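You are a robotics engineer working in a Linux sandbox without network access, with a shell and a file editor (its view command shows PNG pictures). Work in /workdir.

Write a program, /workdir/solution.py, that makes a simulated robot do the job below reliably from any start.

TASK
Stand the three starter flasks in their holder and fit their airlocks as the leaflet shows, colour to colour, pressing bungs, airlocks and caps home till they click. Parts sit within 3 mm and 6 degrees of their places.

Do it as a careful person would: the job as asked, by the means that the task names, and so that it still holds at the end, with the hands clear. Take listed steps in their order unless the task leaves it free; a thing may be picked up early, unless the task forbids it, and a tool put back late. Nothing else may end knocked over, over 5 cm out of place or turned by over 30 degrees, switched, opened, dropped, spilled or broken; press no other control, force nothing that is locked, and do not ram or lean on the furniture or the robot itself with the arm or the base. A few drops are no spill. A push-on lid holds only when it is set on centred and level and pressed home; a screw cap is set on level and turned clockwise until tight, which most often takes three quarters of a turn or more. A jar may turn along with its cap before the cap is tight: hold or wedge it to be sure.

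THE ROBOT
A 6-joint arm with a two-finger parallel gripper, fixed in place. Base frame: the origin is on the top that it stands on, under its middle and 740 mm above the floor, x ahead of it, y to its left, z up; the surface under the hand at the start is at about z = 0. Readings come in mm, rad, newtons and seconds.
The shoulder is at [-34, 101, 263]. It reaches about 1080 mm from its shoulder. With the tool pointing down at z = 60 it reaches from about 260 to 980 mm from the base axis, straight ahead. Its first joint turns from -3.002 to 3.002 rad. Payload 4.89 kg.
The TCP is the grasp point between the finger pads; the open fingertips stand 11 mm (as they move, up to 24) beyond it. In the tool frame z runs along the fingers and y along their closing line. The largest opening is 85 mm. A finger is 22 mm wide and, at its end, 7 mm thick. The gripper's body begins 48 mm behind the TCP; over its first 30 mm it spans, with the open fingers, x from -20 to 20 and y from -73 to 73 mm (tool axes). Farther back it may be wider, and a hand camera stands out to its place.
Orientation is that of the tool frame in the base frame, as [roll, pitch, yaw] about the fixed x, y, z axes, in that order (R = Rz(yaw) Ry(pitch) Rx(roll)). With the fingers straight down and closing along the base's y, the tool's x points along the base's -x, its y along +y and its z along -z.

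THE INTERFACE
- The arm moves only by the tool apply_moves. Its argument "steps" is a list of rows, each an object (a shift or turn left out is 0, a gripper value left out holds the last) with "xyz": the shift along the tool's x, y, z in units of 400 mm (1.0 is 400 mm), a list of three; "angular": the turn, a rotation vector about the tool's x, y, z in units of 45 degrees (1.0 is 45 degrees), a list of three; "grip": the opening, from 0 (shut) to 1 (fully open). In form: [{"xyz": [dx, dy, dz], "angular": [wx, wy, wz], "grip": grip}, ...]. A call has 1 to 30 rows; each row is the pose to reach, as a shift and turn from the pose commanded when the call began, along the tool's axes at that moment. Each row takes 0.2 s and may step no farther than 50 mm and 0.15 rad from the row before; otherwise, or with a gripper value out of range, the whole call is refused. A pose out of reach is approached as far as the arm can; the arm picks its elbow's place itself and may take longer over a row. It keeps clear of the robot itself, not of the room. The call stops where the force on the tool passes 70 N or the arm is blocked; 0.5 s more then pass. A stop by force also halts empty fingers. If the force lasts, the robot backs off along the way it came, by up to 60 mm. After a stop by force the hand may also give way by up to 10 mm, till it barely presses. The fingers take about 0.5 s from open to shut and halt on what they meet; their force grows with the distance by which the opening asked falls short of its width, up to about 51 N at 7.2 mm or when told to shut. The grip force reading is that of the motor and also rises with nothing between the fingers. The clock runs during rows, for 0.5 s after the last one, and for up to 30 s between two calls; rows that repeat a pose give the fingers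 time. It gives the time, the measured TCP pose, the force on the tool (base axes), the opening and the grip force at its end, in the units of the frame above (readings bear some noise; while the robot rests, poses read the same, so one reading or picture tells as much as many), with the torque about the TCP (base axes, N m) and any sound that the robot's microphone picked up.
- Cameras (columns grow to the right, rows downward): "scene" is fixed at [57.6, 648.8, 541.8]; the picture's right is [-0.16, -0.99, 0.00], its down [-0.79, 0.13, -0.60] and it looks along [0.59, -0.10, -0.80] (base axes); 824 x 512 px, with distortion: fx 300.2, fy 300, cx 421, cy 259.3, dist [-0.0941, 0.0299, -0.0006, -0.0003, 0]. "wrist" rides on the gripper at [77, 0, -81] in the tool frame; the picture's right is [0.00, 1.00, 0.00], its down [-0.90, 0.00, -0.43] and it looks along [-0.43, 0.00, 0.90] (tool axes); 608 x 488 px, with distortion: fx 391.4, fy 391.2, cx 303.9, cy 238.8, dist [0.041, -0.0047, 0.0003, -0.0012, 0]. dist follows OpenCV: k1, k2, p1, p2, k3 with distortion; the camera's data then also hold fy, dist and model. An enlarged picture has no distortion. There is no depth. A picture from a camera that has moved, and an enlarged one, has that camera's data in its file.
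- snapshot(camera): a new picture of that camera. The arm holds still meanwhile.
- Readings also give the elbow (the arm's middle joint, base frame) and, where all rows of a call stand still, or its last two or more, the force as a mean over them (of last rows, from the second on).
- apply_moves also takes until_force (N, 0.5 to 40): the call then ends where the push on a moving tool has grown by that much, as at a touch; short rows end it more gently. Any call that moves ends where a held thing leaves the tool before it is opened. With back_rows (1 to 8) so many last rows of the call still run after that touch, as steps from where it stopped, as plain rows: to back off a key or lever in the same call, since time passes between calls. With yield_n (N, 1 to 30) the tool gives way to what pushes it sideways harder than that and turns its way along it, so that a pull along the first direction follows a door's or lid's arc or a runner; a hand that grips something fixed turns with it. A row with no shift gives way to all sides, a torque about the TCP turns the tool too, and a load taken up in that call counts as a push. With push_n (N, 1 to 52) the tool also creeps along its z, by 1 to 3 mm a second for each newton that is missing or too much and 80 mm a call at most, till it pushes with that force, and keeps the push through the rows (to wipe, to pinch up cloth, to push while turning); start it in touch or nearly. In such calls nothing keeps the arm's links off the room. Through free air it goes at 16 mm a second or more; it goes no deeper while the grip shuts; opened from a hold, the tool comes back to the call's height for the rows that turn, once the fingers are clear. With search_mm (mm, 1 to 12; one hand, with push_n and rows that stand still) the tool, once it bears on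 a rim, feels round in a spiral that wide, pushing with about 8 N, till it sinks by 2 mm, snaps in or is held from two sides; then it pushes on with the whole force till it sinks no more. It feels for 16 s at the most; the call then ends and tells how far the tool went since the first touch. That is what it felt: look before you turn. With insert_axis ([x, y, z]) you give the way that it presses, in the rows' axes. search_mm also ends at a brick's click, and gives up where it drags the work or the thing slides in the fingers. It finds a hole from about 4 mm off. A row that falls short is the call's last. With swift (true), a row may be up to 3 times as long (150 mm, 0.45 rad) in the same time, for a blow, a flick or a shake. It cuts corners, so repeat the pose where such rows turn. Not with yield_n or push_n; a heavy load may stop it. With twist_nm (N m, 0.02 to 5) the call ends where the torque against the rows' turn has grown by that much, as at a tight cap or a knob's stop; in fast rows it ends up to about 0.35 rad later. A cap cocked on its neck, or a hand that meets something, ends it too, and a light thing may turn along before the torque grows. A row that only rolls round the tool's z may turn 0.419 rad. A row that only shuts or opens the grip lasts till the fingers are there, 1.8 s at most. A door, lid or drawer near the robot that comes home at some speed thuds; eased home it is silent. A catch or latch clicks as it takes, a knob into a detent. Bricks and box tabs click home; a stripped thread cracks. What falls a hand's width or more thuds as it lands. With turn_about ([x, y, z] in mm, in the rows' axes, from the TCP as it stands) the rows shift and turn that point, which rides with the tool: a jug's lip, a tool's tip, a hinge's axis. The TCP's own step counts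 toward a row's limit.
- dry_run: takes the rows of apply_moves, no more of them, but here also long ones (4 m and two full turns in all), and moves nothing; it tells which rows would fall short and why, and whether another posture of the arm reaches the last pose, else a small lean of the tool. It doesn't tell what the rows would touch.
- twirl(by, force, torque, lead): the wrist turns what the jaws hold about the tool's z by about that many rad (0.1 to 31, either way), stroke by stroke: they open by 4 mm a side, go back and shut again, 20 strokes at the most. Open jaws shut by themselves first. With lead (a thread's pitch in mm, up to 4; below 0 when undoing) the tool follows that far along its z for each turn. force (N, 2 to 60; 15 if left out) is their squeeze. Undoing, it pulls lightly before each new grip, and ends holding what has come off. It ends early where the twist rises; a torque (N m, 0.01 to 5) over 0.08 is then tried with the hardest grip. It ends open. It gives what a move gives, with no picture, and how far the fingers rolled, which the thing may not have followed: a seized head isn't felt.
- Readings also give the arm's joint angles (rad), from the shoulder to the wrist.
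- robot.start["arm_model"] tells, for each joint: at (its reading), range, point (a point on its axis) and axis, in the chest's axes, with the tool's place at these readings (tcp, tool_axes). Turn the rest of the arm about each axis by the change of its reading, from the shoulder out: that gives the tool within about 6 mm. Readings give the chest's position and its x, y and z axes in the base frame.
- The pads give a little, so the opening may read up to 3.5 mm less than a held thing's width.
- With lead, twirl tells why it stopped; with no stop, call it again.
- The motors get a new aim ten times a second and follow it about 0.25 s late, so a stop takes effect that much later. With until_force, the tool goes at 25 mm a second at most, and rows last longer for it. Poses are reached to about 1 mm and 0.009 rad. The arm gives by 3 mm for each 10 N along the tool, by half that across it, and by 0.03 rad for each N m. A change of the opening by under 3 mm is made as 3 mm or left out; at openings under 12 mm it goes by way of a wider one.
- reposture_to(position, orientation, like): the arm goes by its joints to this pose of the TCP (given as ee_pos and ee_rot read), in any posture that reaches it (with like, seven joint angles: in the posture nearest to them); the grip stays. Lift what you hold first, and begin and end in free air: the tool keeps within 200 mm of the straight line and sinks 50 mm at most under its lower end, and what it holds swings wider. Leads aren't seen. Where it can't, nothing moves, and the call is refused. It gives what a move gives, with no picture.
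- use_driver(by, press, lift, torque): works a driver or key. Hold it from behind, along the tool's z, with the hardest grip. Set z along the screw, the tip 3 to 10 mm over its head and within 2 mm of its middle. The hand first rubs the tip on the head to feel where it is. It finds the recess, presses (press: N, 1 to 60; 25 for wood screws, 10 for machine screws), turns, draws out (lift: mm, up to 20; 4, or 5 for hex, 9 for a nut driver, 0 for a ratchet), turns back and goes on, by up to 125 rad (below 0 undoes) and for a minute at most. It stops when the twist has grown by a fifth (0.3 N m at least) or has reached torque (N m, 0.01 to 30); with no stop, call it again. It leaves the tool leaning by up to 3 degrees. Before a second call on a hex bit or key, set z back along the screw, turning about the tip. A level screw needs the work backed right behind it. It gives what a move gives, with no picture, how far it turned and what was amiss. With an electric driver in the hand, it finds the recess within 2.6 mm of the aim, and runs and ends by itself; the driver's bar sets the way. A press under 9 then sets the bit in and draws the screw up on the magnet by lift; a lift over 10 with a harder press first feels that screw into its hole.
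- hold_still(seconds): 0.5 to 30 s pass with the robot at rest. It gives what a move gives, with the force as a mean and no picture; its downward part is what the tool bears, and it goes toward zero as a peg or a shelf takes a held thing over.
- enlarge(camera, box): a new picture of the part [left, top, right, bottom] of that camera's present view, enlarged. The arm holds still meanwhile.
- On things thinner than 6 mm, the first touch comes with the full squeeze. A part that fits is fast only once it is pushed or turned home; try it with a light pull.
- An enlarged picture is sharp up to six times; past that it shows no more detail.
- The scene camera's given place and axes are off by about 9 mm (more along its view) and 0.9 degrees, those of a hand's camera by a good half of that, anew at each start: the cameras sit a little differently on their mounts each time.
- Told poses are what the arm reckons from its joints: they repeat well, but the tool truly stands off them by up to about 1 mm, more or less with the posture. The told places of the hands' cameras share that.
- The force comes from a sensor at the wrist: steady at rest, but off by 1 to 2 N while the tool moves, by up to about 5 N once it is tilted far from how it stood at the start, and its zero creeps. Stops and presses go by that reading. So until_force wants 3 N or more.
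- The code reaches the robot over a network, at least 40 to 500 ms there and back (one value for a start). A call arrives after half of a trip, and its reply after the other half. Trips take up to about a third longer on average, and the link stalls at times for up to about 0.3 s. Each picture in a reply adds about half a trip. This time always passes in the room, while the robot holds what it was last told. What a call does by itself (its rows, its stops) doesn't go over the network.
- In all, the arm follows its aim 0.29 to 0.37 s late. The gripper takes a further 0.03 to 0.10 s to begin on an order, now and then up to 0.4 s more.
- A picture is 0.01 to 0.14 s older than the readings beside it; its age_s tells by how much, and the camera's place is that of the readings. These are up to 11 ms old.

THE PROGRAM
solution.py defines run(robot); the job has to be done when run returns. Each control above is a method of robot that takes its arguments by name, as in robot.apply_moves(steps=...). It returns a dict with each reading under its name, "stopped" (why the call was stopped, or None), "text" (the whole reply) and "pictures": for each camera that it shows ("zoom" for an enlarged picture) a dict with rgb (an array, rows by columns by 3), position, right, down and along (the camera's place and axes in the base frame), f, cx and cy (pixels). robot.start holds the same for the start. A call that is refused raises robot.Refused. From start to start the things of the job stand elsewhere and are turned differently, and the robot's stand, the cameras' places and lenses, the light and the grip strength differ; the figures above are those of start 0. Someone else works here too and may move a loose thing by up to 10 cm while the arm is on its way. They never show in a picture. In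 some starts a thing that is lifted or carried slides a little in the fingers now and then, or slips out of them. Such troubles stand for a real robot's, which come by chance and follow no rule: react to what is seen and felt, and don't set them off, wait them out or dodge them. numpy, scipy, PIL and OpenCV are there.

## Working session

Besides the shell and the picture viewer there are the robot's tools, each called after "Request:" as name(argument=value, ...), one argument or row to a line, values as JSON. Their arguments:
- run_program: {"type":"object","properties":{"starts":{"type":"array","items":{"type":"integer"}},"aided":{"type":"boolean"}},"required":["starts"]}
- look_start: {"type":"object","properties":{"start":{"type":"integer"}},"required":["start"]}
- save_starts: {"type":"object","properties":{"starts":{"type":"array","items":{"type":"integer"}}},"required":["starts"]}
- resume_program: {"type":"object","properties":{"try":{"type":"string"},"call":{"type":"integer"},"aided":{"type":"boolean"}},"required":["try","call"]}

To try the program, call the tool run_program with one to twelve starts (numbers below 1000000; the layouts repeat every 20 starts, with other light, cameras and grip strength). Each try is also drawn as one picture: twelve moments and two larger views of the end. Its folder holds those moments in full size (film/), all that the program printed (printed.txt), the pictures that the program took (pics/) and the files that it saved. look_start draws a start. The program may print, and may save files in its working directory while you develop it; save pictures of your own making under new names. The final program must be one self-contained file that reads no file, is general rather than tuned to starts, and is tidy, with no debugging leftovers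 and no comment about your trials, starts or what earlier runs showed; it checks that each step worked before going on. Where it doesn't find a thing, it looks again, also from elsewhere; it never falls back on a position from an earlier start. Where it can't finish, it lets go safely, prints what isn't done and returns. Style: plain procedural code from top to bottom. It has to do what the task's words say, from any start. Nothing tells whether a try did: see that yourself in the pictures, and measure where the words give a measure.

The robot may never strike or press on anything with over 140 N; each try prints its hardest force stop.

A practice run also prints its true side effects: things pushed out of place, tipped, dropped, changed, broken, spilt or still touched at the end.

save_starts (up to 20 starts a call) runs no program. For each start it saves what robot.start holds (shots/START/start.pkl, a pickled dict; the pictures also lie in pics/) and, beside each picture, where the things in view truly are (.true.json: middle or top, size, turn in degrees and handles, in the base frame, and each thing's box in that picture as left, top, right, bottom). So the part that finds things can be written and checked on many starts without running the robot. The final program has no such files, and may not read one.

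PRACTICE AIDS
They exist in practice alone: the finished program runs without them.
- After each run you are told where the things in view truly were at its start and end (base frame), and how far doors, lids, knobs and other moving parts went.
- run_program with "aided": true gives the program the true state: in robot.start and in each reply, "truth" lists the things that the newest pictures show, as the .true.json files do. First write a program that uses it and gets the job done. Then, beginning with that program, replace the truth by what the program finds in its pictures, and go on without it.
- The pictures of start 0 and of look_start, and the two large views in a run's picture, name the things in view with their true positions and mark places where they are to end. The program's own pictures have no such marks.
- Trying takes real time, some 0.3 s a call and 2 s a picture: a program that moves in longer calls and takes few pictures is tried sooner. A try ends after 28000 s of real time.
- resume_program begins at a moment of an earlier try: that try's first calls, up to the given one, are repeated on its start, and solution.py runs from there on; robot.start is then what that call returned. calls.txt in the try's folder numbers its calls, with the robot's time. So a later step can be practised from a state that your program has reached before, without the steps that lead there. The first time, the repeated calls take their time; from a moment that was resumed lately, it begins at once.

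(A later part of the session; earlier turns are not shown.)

Request:
run_program(
  starts=[27,28,29,30,31,32,33,34,35,36,37,38],
  aided=true,
)

```text
start 27: the program ran to its end; ended at 520 s after 290 calls; force stops 0; side effects: none; picture: runs/043_start27/film.png
truly, at the start (base frame, mm): red taped flask middle [281.0, 426.0, 70.0], turned 117.0 degrees; white airlock bell middle [317.0, 689.0, 21.0], turned -64.0 degrees; yellow taped flask middle [107.0, 292.0, 70.0], turned 91.0 degrees; white airlock bell middle [211.0, 817.0, 21.0], turned -80.0 degrees; blue taped flask middle [-5.0, 458.0, 70.0], turned 36.0 degrees; white airlock bell middle [-199.0, 721.0, 21.0], turned 72.0 degrees; red bung middle [230.0, 573.0, 17.0], turned -34.0 degrees; red banded airlock middle [292.0, 773.0, 17.0], turned 173.0 degrees; red dust cap middle [-3.0, 696.0, 6.0], turned 165.0 degrees; yellow bung middle [25.0, 980.0, 16.0], turned -142.0 degrees; yellow banded airlock middle [-118.0, 904.0, 17.0], turned 152.0 degrees; yellow dust cap middle [109.0, 761.0, 6.0], turned -109.0 degrees; blue bung middle [95.0, 886.0, 16.0], turned 71.0 degrees; blue banded airlock middle [18.0, 599.0, 17.0], turned -93.0 degrees; blue dust cap middle [116.0, 964.0, 6.0], turned -55.0 degrees
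truly, at the end (base frame, mm): red taped flask middle [145.0, 431.0, 76.0], turned 134.0 degrees; white airlock bell middle [142.0, 647.0, 185.0], turned -57.0 degrees; yellow taped flask middle [142.0, 544.0, 79.0], turned 15.0 degrees; white airlock bell middle [136.0, 553.0, 187.0], turned -69.0 degrees; blue taped flask middle [143.0, 647.0, 76.0], turned 32.0 degrees; red bung middle [145.0, 431.0, 142.0], turned -10.0 degrees; red banded airlock middle [145.0, 431.0, 177.0], turned -41.0 degrees; red dust cap middle [145.0, 431.0, 221.0], turned 163.0 degrees; yellow bung middle [139.0, 549.0, 144.0], turned -142.0 degrees; yellow banded airlock middle [138.0, 551.0, 179.0], turned 15.0 degrees; yellow dust cap middle [136.0, 554.0, 223.0], turned -148.0 degrees; blue bung middle [143.0, 647.0, 142.0], turned 62.0 degrees; blue banded airlock middle [143.0, 647.0, 177.0], turned 167.0 degrees; blue dust cap middle [143.0, 647.0, 221.0], turned 39.0 degrees
END red tilt 0 [6.0, 146.0] centre in holder [-0.7 -3.1 76. ] est [-0.8 -2.5 75.9]
END yellow tilt 5 [5.0, 152.0] centre in holder [ 4.3 -0.  79. ] est [ 3.9  0.8 78.1]
END blue tilt 0 [6.0, 146.0] centre in holder [-0.7 -0.9 76. ] est [-0.7  0.  75.8]
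cpu 56
All three flasks stand in the holder with their airlocks fitted.

start 28: the program ran to its end; ended at 500 s after 293 calls; force stops 0; side effects: none; picture: runs/043_start28/film.png
truly, at the start (base frame, mm): red taped flask middle [379.0, 250.0, 70.0], turned 128.0 degrees; white airlock bell middle [457.0, 625.0, 21.0], turned -138.0 degrees; yellow taped flask middle [366.0, 503.0, 70.0], turned -70.0 degrees; white airlock bell middle [252.0, 796.0, 21.0], turned -71.0 degrees; blue taped flask middle [161.0, 291.0, 70.0], turned 110.0 degrees; white airlock bell middle [155.0, 526.0, 21.0], turned -86.0 degrees; red bung middle [138.0, 661.0, 16.0], turned 129.0 degrees; red banded airlock middle [-11.0, 883.0, 17.0], turned 166.0 degrees; red dust cap middle [60.0, 650.0, 6.0], turned 88.0 degrees; yellow bung middle [467.0, 899.0, 16.0], turned 46.0 degrees; yellow banded airlock middle [160.0, 779.0, 17.0], turned 161.0 degrees; yellow dust cap middle [411.0, 824.0, 6.0], turned -69.0 degrees; blue bung middle [82.0, 495.0, 16.0], turned -35.0 degrees; blue banded airlock middle [420.0, 728.0, 17.0], turned -93.0 degrees; blue dust cap middle [374.0, 642.0, 6.0], turned 82.0 degrees; long dip tube middle [305.0, -108.0, 128.0], turned 90.0 degrees
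truly, at the end (base frame, mm): red taped flask middle [243.0, 432.0, 76.0], turned 164.0 degrees; white airlock bell middle [242.0, 648.0, 185.0], turned -122.0 degrees; yellow taped flask middle [240.0, 544.0, 78.0], turned -52.0 degrees; white airlock bell middle [233.0, 552.0, 187.0], turned -79.0 degrees; blue taped flask middle [241.0, 648.0, 76.0], turned -171.0 degrees; red bung middle [243.0, 432.0, 142.0], turned 104.0 degrees; red banded airlock middle [243.0, 432.0, 177.0], turned 37.0 degrees; red dust cap middle [243.0, 432.0, 221.0], turned 56.0 degrees; yellow bung middle [237.0, 548.0, 144.0], turned 132.0 degrees; yellow banded airlock middle [235.0, 550.0, 179.0], turned -25.0 degrees; yellow dust cap middle [233.0, 553.0, 223.0], turned -64.0 degrees; blue bung middle [241.0, 648.0, 142.0], turned -45.0 degrees; blue banded airlock middle [241.0, 648.0, 177.0], turned 3.0 degrees; blue dust cap middle [241.0, 648.0, 221.0], turned 95.0 degrees
END red tilt 0 [6.0, 146.0] centre in holder [ 0.4 -1.1 76. ] est [-0.1 -0.4 75.9]
END yellow tilt 5 [5.0, 152.0] centre in holder [ 4.4  1.9 78. ] est [ 4.3  1.7 78.2]
END blue tilt 0 [6.0, 146.0] centre in holder [ 0.4  1.  76. ] est [-0.1  0.8 75.8]
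cpu 50
All three flasks stand in the holder with their airlocks fitted.

start 29: the program ran to its end; ended at 579 s after 307 calls; force stops 0; side effects: none; picture: runs/043_start29/film.png
truly, at the start (base frame, mm): red taped flask middle [904.0, -85.0, 70.0], turned -175.0 degrees; white airlock bell middle [525.0, -476.0, 21.0], turned -167.0 degrees; yellow taped flask middle [1037.0, -117.0, 70.0], turned 100.0 degrees; white airlock bell middle [748.0, -169.0, 21.0], turned -38.0 degrees; blue taped flask middle [1069.0, -354.0, 70.0], turned -149.0 degrees; white airlock bell middle [501.0, -253.0, 21.0], turned -67.0 degrees; red bung middle [653.0, -303.0, 16.0], turned 33.0 degrees; red banded airlock middle [484.0, -562.0, 17.0], turned -3.0 degrees; red dust cap middle [665.0, -598.0, 6.0], turned -126.0 degrees; yellow bung middle [699.0, -95.0, 16.0], turned 103.0 degrees; yellow banded airlock middle [717.0, -383.0, 17.0], turned -153.0 degrees; yellow dust cap middle [847.0, -357.0, 6.0], turned 3.0 degrees; blue bung middle [552.0, -53.0, 16.0], turned -100.0 degrees; blue banded airlock middle [924.0, -418.0, 17.0], turned 167.0 degrees; blue dust cap middle [555.0, -344.0, 6.0], turned 172.0 degrees
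truly, at the end (base frame, mm): red taped flask middle [968.0, -255.0, 76.0], turned -77.0 degrees; white airlock bell middle [969.0, -255.0, 185.0], turned 113.0 degrees; yellow taped flask middle [856.0, -258.0, 79.0], turned 34.0 degrees; white airlock bell middle [753.0, -259.0, 185.0], turned -53.0 degrees; blue taped flask middle [752.0, -257.0, 76.0], turned -57.0 degrees; white airlock bell middle [848.0, -263.0, 187.0], turned -50.0 degrees; red bung middle [968.0, -255.0, 142.0], turned -71.0 degrees; red banded airlock middle [968.0, -255.0, 177.0], turned 114.0 degrees; red dust cap middle [968.0, -255.0, 221.0], turned -114.0 degrees; yellow bung middle [852.0, -261.0, 144.0], turned 99.0 degrees; yellow banded airlock middle [849.0, -263.0, 179.0], turned 116.0 degrees; yellow dust cap middle [846.0, -265.0, 223.0], turned 28.0 degrees; blue bung middle [752.0, -257.0, 142.0], turned -108.0 degrees; blue banded airlock middle [752.0, -257.0, 177.0], turned -111.0 degrees; blue dust cap middle [752.0, -257.0, 221.0], turned -173.0 degrees
END red tilt 0 [6.0, 146.0] centre in holder [-0.6 -2.7 76. ] est [ 0.3 -1.3 75.8]
END yellow tilt 5 [5.0, 152.0] centre in holder [ 3.4  0.4 79. ] est [ 4.   1.  78.5]
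END blue tilt 0 [6.0, 146.0] centre in holder [-0.6 -0.5 76. ] est [-0.2 -0.4 76.7]
cpu 62
Not done: red flask

start 30: the program ran to its end; ended at 391 s after 181 calls; force stops 0; side effects: none; picture: runs/043_start30/film.png
truly, at the start (base frame, mm): red taped flask middle [304.0, 443.0, 70.0], turned 93.0 degrees; white airlock bell middle [-56.0, 524.0, 21.0], turned 15.0 degrees; yellow taped flask middle [12.0, 327.0, 70.0], turned -66.0 degrees; white airlock bell middle [258.0, 526.0, 21.0], turned 175.0 degrees; blue taped flask middle [134.0, 177.0, 70.0], turned -128.0 degrees; white airlock bell middle [202.0, 786.0, 21.0], turned 157.0 degrees; red bung middle [105.0, 769.0, 16.0], turned -169.0 degrees; red banded airlock middle [-27.0, 973.0, 17.0], turned 84.0 degrees; red dust cap middle [-21.0, 625.0, 6.0], turned -84.0 degrees; yellow bung middle [313.0, 661.0, 16.0], turned -79.0 degrees; yellow banded airlock middle [2.0, 537.0, 17.0], turned -3.0 degrees; yellow dust cap middle [408.0, 827.0, 6.0], turned -82.0 degrees; blue bung middle [64.0, 659.0, 16.0], turned 140.0 degrees; blue banded airlock middle [308.0, 764.0, 17.0], turned -62.0 degrees; blue dust cap middle [234.0, 907.0, 6.0], turned 92.0 degrees
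truly, at the end (base frame, mm): red taped flask middle [144.0, 432.0, 76.0], turned 113.0 degrees; white airlock bell middle [-56.0, 524.0, 21.0], turned 15.0 degrees; yellow taped flask middle [141.0, 543.0, 78.0], turned -121.0 degrees; white airlock bell middle [258.0, 526.0, 21.0], turned 175.0 degrees; blue taped flask middle [134.0, 177.0, 70.0], turned -128.0 degrees; white airlock bell middle [135.0, 550.0, 187.0], turned 163.0 degrees; red bung middle [144.0, 432.0, 142.0], turned 174.0 degrees; red banded airlock middle [-27.0, 973.0, 17.0], turned 84.0 degrees; red dust cap middle [-21.0, 625.0, 6.0], turned -84.0 degrees; yellow bung middle [138.0, 547.0, 144.0], turned -69.0 degrees; yellow banded airlock middle [136.0, 549.0, 179.0], turned 3.0 degrees; yellow dust cap middle [134.0, 552.0, 223.0], turned -72.0 degrees; blue bung middle [64.0, 659.0, 16.0], turned 140.0 degrees; blue banded airlock middle [308.0, 764.0, 17.0], turned -62.0 degrees; blue dust cap middle [234.0, 907.0, 6.0], turned 92.0 degrees
blue flask: there is no room to take it
blue flask: there is no room to take it
blue flask: there is no room to take it
blue flask: there is no room to take it
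yellow bung: the fingers did not take it
red airlock: there is no room to take it
red airlock: there is no room to take it
red airlock: there is no room to take it
red airlock: there is no room to take it
END red tilt 0 [6.0, 146.0] centre in holder [-0.3 -1.1 76. ] est [ 0.  -1.5 76.3]
END yellow tilt 4 [5.0, 152.0] centre in holder [ 2.7  2.  78. ] est [ 3.8  1.1 78.1]
END blue tilt 0 [0.0, 140.0] centre in holder [-471.3    8.7   70. ] est [-471.1    8.8   70. ]
cpu 62
Not done: red flask, blue flask, blue bung, red airlock, blue airlock, red bell, blue bell, red cap, blue cap

start 31: the program ran to its end; ended at 674 s after 333 calls; force stops 0; side effects: none; picture: runs/043_start31/film.png
truly, at the start (base frame, mm): red taped flask middle [346.0, 290.0, 70.0], turned 133.0 degrees; white airlock bell middle [424.0, 857.0, 21.0], turned -48.0 degrees; yellow taped flask middle [209.0, 281.0, 70.0], turned -107.0 degrees; white airlock bell middle [358.0, 523.0, 21.0], turned 24.0 degrees; blue taped flask middle [91.0, 414.0, 70.0], turned -64.0 degrees; white airlock bell middle [147.0, 758.0, 21.0], turned 144.0 degrees; red bung middle [275.0, 769.0, 16.0], turned 56.0 degrees; red banded airlock middle [299.0, 847.0, 17.0], turned 89.0 degrees; red dust cap middle [491.0, 767.0, 6.0], turned -154.0 degrees; yellow bung middle [128.0, 697.0, 16.0], turned -120.0 degrees; yellow banded airlock middle [242.0, 538.0, 26.0], turned -23.0 degrees; yellow dust cap middle [194.0, 846.0, 6.0], turned -81.0 degrees; blue bung middle [263.0, 942.0, 16.0], turned 147.0 degrees; blue banded airlock middle [167.0, 626.0, 24.0], turned 104.0 degrees; blue dust cap middle [407.0, 655.0, 6.0], turned -141.0 degrees; airlock leaflet middle [-86.0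, 542.0, 133.0], turned 88.0 degrees
truly, at the end (base frame, mm): red taped flask middle [244.0, 432.0, 76.0], turned 162.0 degrees; white airlock bell middle [235.0, 550.0, 187.0], turned 20.0 degrees; yellow taped flask middle [241.0, 543.0, 78.0], turned 14.0 degrees; white airlock bell middle [243.0, 649.0, 185.0], turned 46.0 degrees; blue taped flask middle [243.0, 648.0, 76.0], turned -80.0 degrees; red bung middle [244.0, 432.0, 142.0], turned 42.0 degrees; red banded airlock middle [244.0, 432.0, 177.0], turned 30.0 degrees; red dust cap middle [244.0, 432.0, 221.0], turned -155.0 degrees; yellow bung middle [238.0, 547.0, 144.0], turned -131.0 degrees; yellow banded airlock middle [236.0, 549.0, 179.0], turned -157.0 degrees; yellow dust cap middle [234.0, 552.0, 223.0], turned -96.0 degrees; blue bung middle [243.0, 648.0, 142.0], turned 65.0 degrees; blue banded airlock middle [243.0, 648.0, 177.0], turned 30.0 degrees; blue dust cap middle [243.0, 648.0, 221.0], turned -127.0 degrees
END red tilt 0 [6.0, 146.0] centre in holder [ 0.2 -1.  76. ] est [-0.2  0.1 75.8]
END yellow tilt 4 [4.0, 153.0] centre in holder [ 3.2  2.  78. ] est [ 3.1  2.2 79.1]
END blue tilt 0 [6.0, 146.0] centre in holder [ 0.2  0.1 76. ] est [-0.3  1.3 75.9]
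cpu 65
All three flasks stand in the holder with their airlocks fitted.

start 32: the program ran to its end; ended at 543 s after 289 calls; force stops 0; side effects: none; picture: runs/043_start32/film.png
truly, at the start (base frame, mm): red taped flask middle [379.0, -129.0, 70.0], turned -18.0 degrees; white airlock bell middle [247.0, -755.0, 21.0], turned 67.0 degrees; yellow taped flask middle [390.0, -364.0, 70.0], turned -9.0 degrees; white airlock bell middle [556.0, -692.0, 21.0], turned 112.0 degrees; blue taped flask middle [109.0, -275.0, 70.0], turned 77.0 degrees; white airlock bell middle [361.0, -470.0, 21.0], turned 0.0 degrees; red bung middle [501.0, -645.0, 16.0], turned 103.0 degrees; red banded airlock middle [215.0, -704.0, 17.0], turned -89.0 degrees; red dust cap middle [374.0, -264.0, 6.0], turned -159.0 degrees; yellow bung middle [218.0, -599.0, 16.0], turned -172.0 degrees; yellow banded airlock middle [415.0, -496.0, 17.0], turned -34.0 degrees; yellow dust cap middle [298.0, -605.0, 6.0], turned -103.0 degrees; blue bung middle [94.0, -720.0, 16.0], turned 92.0 degrees; blue banded airlock middle [328.0, -710.0, 17.0], turned -108.0 degrees; blue dust cap middle [113.0, -420.0, 6.0], turned 2.0 degrees; airlock leaflet middle [592.0, -291.0, 133.0], turned -88.0 degrees
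truly, at the end (base frame, mm): red taped flask middle [258.0, -232.0, 76.0], turned -4.0 degrees; white airlock bell middle [266.0, -351.0, 187.0], turned 96.0 degrees; yellow taped flask middle [259.0, -343.0, 79.0], turned -12.0 degrees; white airlock bell middle [259.0, -448.0, 185.0], turned 91.0 degrees; blue taped flask middle [258.0, -448.0, 76.0], turned 122.0 degrees; white airlock bell middle [258.0, -232.0, 185.0], turned 6.0 degrees; red bung middle [258.0, -232.0, 142.0], turned 116.0 degrees; red banded airlock middle [258.0, -232.0, 177.0], turned -26.0 degrees; red dust cap middle [258.0, -232.0, 221.0], turned -168.0 degrees; yellow bung middle [263.0, -347.0, 144.0], turned -162.0 degrees; yellow banded airlock middle [265.0, -349.0, 179.0], turned -158.0 degrees; yellow dust cap middle [268.0, -352.0, 223.0], turned -129.0 degrees; blue bung middle [258.0, -448.0, 142.0], turned 106.0 degrees; blue banded airlock middle [258.0, -448.0, 177.0], turned -114.0 degrees; blue dust cap middle [258.0, -448.0, 221.0], turned 25.0 degrees
END red tilt 0 [6.0, 146.0] centre in holder [-0.4  0.5 76. ] est [-0.1  0.5 76.2]
END yellow tilt 5 [4.0, 153.0] centre in holder [ 2.6  1.6 79. ] est [ 2.7  1.8 78.6]
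END blue tilt 0 [6.0, 146.0] centre in holder [-0.4  0.7 76. ] est [-0.5  0.6 76.2]
cpu 59
Not done: red flask

start 33: the program crashed; ended at 6 s after 3 calls; force stops 0; side effects: none; picture: runs/043_start33/film.png
truly, at the start (base frame, mm): red taped flask middle [454.0, -373.0, 70.0], turned 126.0 degrees; white airlock bell middle [853.0, -164.0, 21.0], turned 16.0 degrees; yellow taped flask middle [347.0, -58.0, 70.0], turned 53.0 degrees; white airlock bell middle [583.0, -59.0, 21.0], turned -167.0 degrees; blue taped flask middle [249.0, -245.0, 70.0], turned -23.0 degrees; white airlock bell middle [861.0, -274.0, 21.0], turned 100.0 degrees; red bung middle [680.0, -389.0, 16.0], turned 139.0 degrees; red banded airlock middle [658.0, -45.0, 17.0], turned -41.0 degrees; red dust cap middle [663.0, -299.0, 6.0], turned -72.0 degrees; yellow bung middle [824.0, -409.0, 16.0], turned 103.0 degrees; yellow banded airlock middle [691.0, -133.0, 17.0], turned 74.0 degrees; yellow dust cap middle [779.0, -340.0, 6.0], turned 35.0 degrees; blue bung middle [728.0, -211.0, 16.0], turned -170.0 degrees; blue banded airlock middle [806.0, -90.0, 17.0], turned 172.0 degrees; blue dust cap middle [841.0, 59.0, 6.0], turned -59.0 degrees; airlock leaflet middle [487.0, 129.0, 133.0], turned -4.0 degrees
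truly, at the end (base frame, mm): red taped flask middle [454.0, -373.0, 70.0], turned 126.0 degrees; white airlock bell middle [853.0, -164.0, 21.0], turned 16.0 degrees; yellow taped flask middle [347.0, -58.0, 70.0], turned 53.0 degrees; white airlock bell middle [583.0, -59.0, 21.0], turned -167.0 degrees; blue taped flask middle [249.0, -245.0, 70.0], turned -23.0 degrees; white airlock bell middle [861.0, -274.0, 21.0], turned 100.0 degrees; red bung middle [680.0, -389.0, 16.0], turned 139.0 degrees; red banded airlock middle [658.0, -45.0, 17.0], turned -41.0 degrees; red dust cap middle [663.0, -299.0, 6.0], turned -72.0 degrees; yellow bung middle [824.0, -409.0, 16.0], turned 103.0 degrees; yellow banded airlock middle [691.0, -133.0, 17.0], turned 74.0 degrees; yellow dust cap middle [779.0, -340.0, 6.0], turned 35.0 degrees; blue bung middle [728.0, -211.0, 16.0], turned -170.0 degrees; blue banded airlock middle [806.0, -90.0, 17.0], turned 172.0 degrees; blue dust cap middle [841.0, 59.0, 6.0], turned -59.0 degrees; airlock leaflet middle [487.0, 129.0, 133.0], turned -4.0 degrees
Traceback (most recent call last):
  File "solution.py", line 1701, in run
    _run(robot)
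    ~~~~^^^^^^^
  File "solution.py", line 1600, in run
    survey()
    ~~~~~~^^
  File "solution.py", line 1646, in new
    out = old(*a, **k)
  File "solution.py", line 1169, in survey
    close = locate_holder()
  File "solution.py", line 1161, in locate_holder
    adjust(pics, [on_table(S.holder, 20)], (14, 8, 4))
    ~~~~~~^^^^^^^^^^^^^^^^^^^^^^^^^^^^^^^^^^^^^^^^^^^^
  File "solution.py", line 709, in adjust
    rows, offsets, weights, owners = (np.concatenate(column) for column in (rows, offsets, weights, owners))
    ^^^^^^^^^^^^^^^^^^^^^^^^^^^^^^
  File "solution.py", line 709, in <genexpr>
    rows, offsets, weights, owners = (np.concatenate(column) for column in (rows, offsets, weights, owners))
                                      ~~~~~~~~~~~~~~^^^^^^^^
ValueError: need at least one array to concatenate

start 34: the program ran to its end; ended at 624 s after 297 calls; force stops 0; side effects: none; picture: runs/043_start34/film.png
truly, at the start (base frame, mm): red taped flask middle [280.0, 293.0, 70.0], turned -144.0 degrees; white airlock bell middle [39.0, 632.0, 21.0], turned -114.0 degrees; yellow taped flask middle [10.0, 472.0, 70.0], turned 58.0 degrees; white airlock bell middle [17.0, 562.0, 21.0], turned -154.0 degrees; blue taped flask middle [126.0, 236.0, 70.0], turned 70.0 degrees; white airlock bell middle [279.0, 775.0, 21.0], turned -34.0 degrees; red bung middle [75.0, 934.0, 16.0], turned -167.0 degrees; red banded airlock middle [164.0, 646.0, 25.0], turned -125.0 degrees; red dust cap middle [111.0, 787.0, 6.0], turned 4.0 degrees; yellow bung middle [191.0, 808.0, 16.0], turned -64.0 degrees; yellow banded airlock middle [324.0, 659.0, 17.0], turned 38.0 degrees; yellow dust cap middle [-148.0, 853.0, 6.0], turned 8.0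 degrees; blue bung middle [163.0, 914.0, 16.0], turned -62.0 degrees; blue banded airlock middle [32.0, 766.0, 17.0], turned -172.0 degrees; blue dust cap middle [375.0, 812.0, 6.0], turned -44.0 degrees; airlock leaflet middle [-179.0, 493.0, 133.0], turned 95.0 degrees
truly, at the end (base frame, mm): red taped flask middle [145.0, 431.0, 76.0], turned -110.0 degrees; white airlock bell middle [137.0, 550.0, 187.0], turned -115.0 degrees; yellow taped flask middle [141.0, 544.0, 78.0], turned 59.0 degrees; blue taped flask middle [143.0, 648.0, 76.0], turned 146.0 degrees; white airlock bell middle [143.0, 648.0, 185.0], turned -26.0 degrees; red bung middle [145.0, 431.0, 142.0], turned -95.0 degrees; red banded airlock middle [145.0, 431.0, 177.0], turned -125.0 degrees; red dust cap middle [145.0, 431.0, 221.0], turned 24.0 degrees; yellow bung middle [138.0, 547.0, 144.0], turned -64.0 degrees; yellow banded airlock middle [136.0, 549.0, 179.0], turned -14.0 degrees; yellow dust cap middle [134.0, 552.0, 223.0], turned -21.0 degrees; blue bung middle [143.0, 648.0, 142.0], turned -1.0 degrees; blue banded airlock middle [143.0, 648.0, 177.0], turned -40.0 degrees; blue dust cap middle [143.0, 648.0, 221.0], turned -36.0 degrees
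END red tilt 0 [6.0, 146.0] centre in holder [-1.  -1.3 76. ] est [-1.  -2.2 76.5]
END yellow tilt 4 [5.0, 152.0] centre in holder [ 4.   2.8 78. ] est [ 3.8  2.  78.3]
END blue tilt 0 [6.0, 146.0] centre in holder [-0.   0.8 76. ] est [-0.4  0.3 76.2]
cpu 61
Not done: red flask

start 35: the program ran to its end; ended at 520 s after 314 calls; force stops 0; side effects: pressed on wally- with the arm or base; picture: runs/043_start35/film.png
truly, at the start (base frame, mm): red taped flask middle [447.0, 385.0, 70.0], turned -64.0 degrees; white airlock bell middle [138.0, 962.0, 21.0], turned 99.0 degrees; yellow taped flask middle [118.0, 437.0, 70.0], turned 105.0 degrees; white airlock bell middle [333.0, 545.0, 21.0], turned -144.0 degrees; blue taped flask middle [267.0, 169.0, 70.0], turned 116.0 degrees; white airlock bell middle [105.0, 707.0, 21.0], turned -54.0 degrees; red bung middle [185.0, 845.0, 16.0], turned -90.0 degrees; red banded airlock middle [-33.0, 869.0, 17.0], turned -174.0 degrees; red dust cap middle [109.0, 623.0, 6.0], turned -146.0 degrees; yellow bung middle [318.0, 917.0, 16.0], turned 63.0 degrees; yellow banded airlock middle [231.0, 630.0, 25.0], turned 110.0 degrees; yellow dust cap middle [164.0, 778.0, 6.0], turned -161.0 degrees; blue bung middle [124.0, 539.0, 16.0], turned 143.0 degrees; blue banded airlock middle [352.0, 779.0, 17.0], turned 113.0 degrees; blue dust cap middle [446.0, 836.0, 6.0], turned -22.0 degrees; airlock leaflet middle [-76.0, 520.0, 133.0], turned 86.0 degrees
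truly, at the end (base frame, mm): red taped flask middle [244.0, 432.0, 76.0], turned -35.0 degrees; white airlock bell middle [231.0, 551.0, 187.0], turned -169.0 degrees; yellow taped flask middle [241.0, 543.0, 78.0], turned 104.0 degrees; white airlock bell middle [242.0, 648.0, 185.0], turned -139.0 degrees; blue taped flask middle [243.0, 648.0, 76.0], turned -124.0 degrees; white airlock bell middle [243.0, 432.0, 185.0], turned -80.0 degrees; red bung middle [244.0, 432.0, 142.0], turned -114.0 degrees; red banded airlock middle [244.0, 432.0, 177.0], turned 38.0 degrees; red dust cap middle [244.0, 432.0, 221.0], turned 175.0 degrees; yellow bung middle [237.0, 547.0, 144.0], turned 113.0 degrees; yellow banded airlock middle [235.0, 549.0, 179.0], turned -35.0 degrees; yellow dust cap middle [233.0, 551.0, 223.0], turned -164.0 degrees; blue bung middle [243.0, 648.0, 142.0], turned 134.0 degrees; blue banded airlock middle [243.0, 648.0, 177.0], turned -7.0 degrees; blue dust cap middle [243.0, 648.0, 221.0], turned 40.0 degrees
END red tilt 0 [6.0, 146.0] centre in holder [-0.4 -1.2 76. ] est [-0.1 -0.8 76.2]
END yellow tilt 4 [4.0, 153.0] centre in holder [ 2.6  1.8 78. ] est [ 3.   1.4 78.6]
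END blue tilt 0 [6.0, 146.0] centre in holder [-0.4 -0.2 76. ] est [-0.6 -0.5 76. ]
cpu 62
All three flasks stand in the holder with their airlocks fitted.

start 36: the program ran to its end; ended at 466 s after 290 calls; force stops 0; side effects: none; picture: runs/043_start36/film.png
truly, at the start (base frame, mm): red taped flask middle [373.0, 252.0, 70.0], turned -106.0 degrees; white airlock bell middle [109.0, 917.0, 21.0], turned 95.0 degrees; yellow taped flask middle [49.0, 553.0, 70.0], turned 83.0 degrees; white airlock bell middle [16.0, 691.0, 21.0], turned -10.0 degrees; blue taped flask middle [52.0, 396.0, 70.0], turned -71.0 degrees; white airlock bell middle [262.0, 860.0, 21.0], turned -73.0 degrees; red bung middle [71.0, 651.0, 16.0], turned 25.0 degrees; red banded airlock middle [114.0, 837.0, 17.0], turned -87.0 degrees; red dust cap middle [310.0, 620.0, 6.0], turned 147.0 degrees; yellow bung middle [132.0, 778.0, 16.0], turned -10.0 degrees; yellow banded airlock middle [70.0, 717.0, 17.0], turned 92.0 degrees; yellow dust cap middle [297.0, 743.0, 6.0], turned -147.0 degrees; blue bung middle [410.0, 943.0, 16.0], turned -180.0 degrees; blue banded airlock middle [237.0, 807.0, 17.0], turned 125.0 degrees; blue dust cap middle [103.0, 873.0, 6.0], turned -86.0 degrees; airlock leaflet middle [-144.0, 507.0, 133.0], turned 92.0 degrees
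truly, at the end (base frame, mm): red taped flask middle [194.0, 432.0, 76.0], turned -62.0 degrees; white airlock bell middle [184.0, 550.0, 187.0], turned 139.0 degrees; yellow taped flask middle [191.0, 543.0, 79.0], turned 78.0 degrees; white airlock bell middle [195.0, 435.0, 185.0], turned -33.0 degrees; blue taped flask middle [193.0, 649.0, 76.0], turned -80.0 degrees; white airlock bell middle [194.0, 649.0, 185.0], turned -78.0 degrees; red bung middle [194.0, 432.0, 142.0], turned -1.0 degrees; red banded airlock middle [194.0, 432.0, 177.0], turned 106.0 degrees; red dust cap middle [194.0, 432.0, 221.0], turned 145.0 degrees; yellow bung middle [187.0, 547.0, 144.0], turned -22.0 degrees; yellow banded airlock middle [185.0, 549.0, 179.0], turned 5.0 degrees; yellow dust cap middle [182.0, 552.0, 223.0], turned -167.0 degrees; blue bung middle [193.0, 649.0, 142.0], turned -75.0 degrees; blue banded airlock middle [193.0, 649.0, 177.0], turned 170.0 degrees; blue dust cap middle [193.0, 649.0, 221.0], turned -55.0 degrees
END red tilt 0 [6.0, 146.0] centre in holder [-0.5 -0.8 76. ] est [-0.7 -2.  76.4]
END yellow tilt 5 [4.0, 153.0] centre in holder [ 2.5  2.3 79. ] est [ 2.6  0.9 78.6]
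END blue tilt 0 [6.0, 146.0] centre in holder [ 0.5  0.4 76. ] est [ 0.5 -0.8 76.3]
cpu 51
All three flasks stand in the holder with their airlocks fitted.

start 37: the program ran to its end; ended at 477 s after 295 calls; force stops 0; side effects: none; picture: runs/043_start37/film.png
truly, at the start (base frame, mm): red taped flask middle [-7.0, 394.0, 70.0], turned 9.0 degrees; white airlock bell middle [336.0, 773.0, 21.0], turned -2.0 degrees; yellow taped flask middle [128.0, 314.0, 70.0], turned 72.0 degrees; white airlock bell middle [173.0, 932.0, 21.0], turned -174.0 degrees; blue taped flask middle [-35.0, 225.0, 70.0], turned 94.0 degrees; white airlock bell middle [228.0, 754.0, 21.0], turned 131.0 degrees; red bung middle [168.0, 875.0, 16.0], turned 176.0 degrees; red banded airlock middle [57.0, 655.0, 17.0], turned 155.0 degrees; red dust cap middle [-24.0, 587.0, 6.0], turned -170.0 degrees; yellow bung middle [120.0, 803.0, 16.0], turned -29.0 degrees; yellow banded airlock middle [-42.0, 717.0, 17.0], turned 71.0 degrees; yellow dust cap middle [384.0, 655.0, 6.0], turned 56.0 degrees; blue bung middle [231.0, 452.0, 16.0], turned -45.0 degrees; blue banded airlock middle [-12.0, 496.0, 17.0], turned -22.0 degrees; blue dust cap middle [-201.0, 897.0, 6.0], turned 19.0 degrees
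truly, at the end (base frame, mm): red taped flask middle [144.0, 433.0, 76.0], turned -1.0 degrees; yellow taped flask middle [141.0, 544.0, 79.0], turned 25.0 degrees; white airlock bell middle [142.0, 648.0, 185.0], turned 137.0 degrees; blue taped flask middle [142.0, 648.0, 76.0], turned 167.0 degrees; white airlock bell middle [135.0, 552.0, 188.0], turned 130.0 degrees; red bung middle [144.0, 433.0, 142.0], turned 168.0 degrees; red banded airlock middle [144.0, 433.0, 177.0], turned 41.0 degrees; red dust cap middle [144.0, 433.0, 221.0], turned 165.0 degrees; yellow bung middle [137.0, 549.0, 145.0], turned -34.0 degrees; yellow banded airlock middle [136.0, 551.0, 180.0], turned 6.0 degrees; yellow dust cap middle [133.0, 554.0, 224.0], turned 78.0 degrees; blue bung middle [142.0, 648.0, 142.0], turned -61.0 degrees; blue banded airlock middle [142.0, 648.0, 177.0], turned -9.0 degrees; blue dust cap middle [142.0, 648.0, 221.0], turned 78.0 degrees
END red tilt 0 [6.0, 146.0] centre in holder [ 1.1 -2.1 76. ] est [ 0.3 -2.2 76.3]
END yellow tilt 5 [5.0, 153.0] centre in holder [ 4.1  1.  79. ] est [ 3.6  0.7 78.1]
END blue tilt 0 [6.0, 146.0] centre in holder [ 0.1  0.1 76. ] est [ 0.1 -0.7 75.3]
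cpu 64
All three flasks stand in the holder with their airlocks fitted.

start 38: the program ran to its end; ended at 28 s after 8 calls; force stops 0; side effects: none; picture: runs/043_start38/film.png
truly, at the start (base frame, mm): red taped flask middle [298.0, 501.0, 70.0], turned -26.0 degrees; white airlock bell middle [148.0, 751.0, 21.0], turned -94.0 degrees; yellow taped flask middle [-9.0, 361.0, 70.0], turned 6.0 degrees; white airlock bell middle [184.0, 855.0, 21.0], turned -180.0 degrees; blue taped flask middle [134.0, 172.0, 70.0], turned 64.0 degrees; white airlock bell middle [-24.0, 537.0, 21.0], turned -44.0 degrees; red bung middle [46.0, 877.0, 16.0], turned -12.0 degrees; red banded airlock middle [-164.0, 730.0, 17.0], turned 119.0 degrees; red dust cap middle [273.0, 667.0, 6.0], turned 1.0 degrees; yellow bung middle [200.0, 797.0, 16.0], turned -7.0 degrees; yellow banded airlock middle [-35.0, 832.0, 55.0], turned 95.0 degrees; yellow dust cap middle [-11.0, 606.0, 6.0], turned -39.0 degrees; blue bung middle [19.0, 474.0, 16.0], turned 95.0 degrees; blue banded airlock middle [363.0, 725.0, 17.0], turned 17.0 degrees; blue dust cap middle [276.0, 823.0, 6.0], turned -136.0 degrees; airlock leaflet middle [-186.0, 449.0, 133.0], turned 88.0 degrees
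truly, at the end (base frame, mm): red taped flask middle [298.0, 501.0, 70.0], turned -26.0 degrees; white airlock bell middle [148.0, 751.0, 21.0], turned -94.0 degrees; yellow taped flask middle [-9.0, 361.0, 70.0], turned 6.0 degrees; white airlock bell middle [184.0, 855.0, 21.0], turned -180.0 degrees; blue taped flask middle [134.0, 172.0, 70.0], turned 64.0 degrees; white airlock bell middle [-24.0, 537.0, 21.0], turned -44.0 degrees; red bung middle [46.0, 877.0, 16.0], turned -12.0 degrees; red banded airlock middle [-164.0, 730.0, 17.0], turned 119.0 degrees; red dust cap middle [273.0, 667.0, 6.0], turned 1.0 degrees; yellow bung middle [200.0, 797.0, 16.0], turned -7.0 degrees; yellow banded airlock middle [-35.0, 832.0, 55.0], turned 95.0 degrees; yellow dust cap middle [-11.0, 606.0, 6.0], turned -39.0 degrees; blue bung middle [19.0, 474.0, 16.0], turned 95.0 degrees; blue banded airlock middle [363.0, 725.0, 17.0], turned 17.0 degrees; blue dust cap middle [276.0, 823.0, 6.0], turned -136.0 degrees; airlock leaflet middle [-186.0, 449.0, 133.0], turned 88.0 degrees
Stopped: the holder was not found.
Not done: red flask, yellow flask, blue flask, red bung, yellow bung, blue bung, red airlock, yellow airlock, blue airlock, red bell, yellow bell, blue bell, red cap, yellow cap, blue cap
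```

```bash
cd /workdir; ls; wc -l dev/*; cat build.sh; ls runs | tail -20
```

```text
build.sh
dev
pics
runs
shots
solution.py
start0
tmp
   79 dev/base0.py
  103 dev/dev.py
   20 dev/e1.py
   44 dev/e2.py
   19 dev/e3.py
  267 dev/p1_geometry.py
  174 dev/p2_motion.py
  513 dev/p3_vision.py
  166 dev/p4_plan.py
  487 dev/p5_job.py
   38 dev/survey0.py
   34 dev/x_exp.py
   36 dev/x_shapes.py
    3 dev/x_survey.py
 1983 total
#!/bin/bash
# build.sh            -> final program
# build.sh V [RESUME] [EXTRA] -> with development hooks
cd /workdir
cat dev/p1_geometry.py dev/p2_motion.py dev/p3_vision.py dev/p4_plan.py dev/p5_job.py > solution.py
if [ -n "$1" ]; then
  echo -e "\nVERBOSE = $1\nRESUME = '$2'" >> solution.py
  cat dev/dev.py >> solution.py
  if [ -n "$3" ]; then cat $3 >> solution.py; fi
fi
python -c "import ast;ast.parse(open('solution.py').read())"
039_start21
039_start23
039_start24
039_start25
039_start26
040_start21
041_start21
042_start21
043_start27
043_start28
043_start29
043_start30
043_start31
043_start32
043_start33
043_start34
043_start35
043_start36
043_start37
043_start38
```

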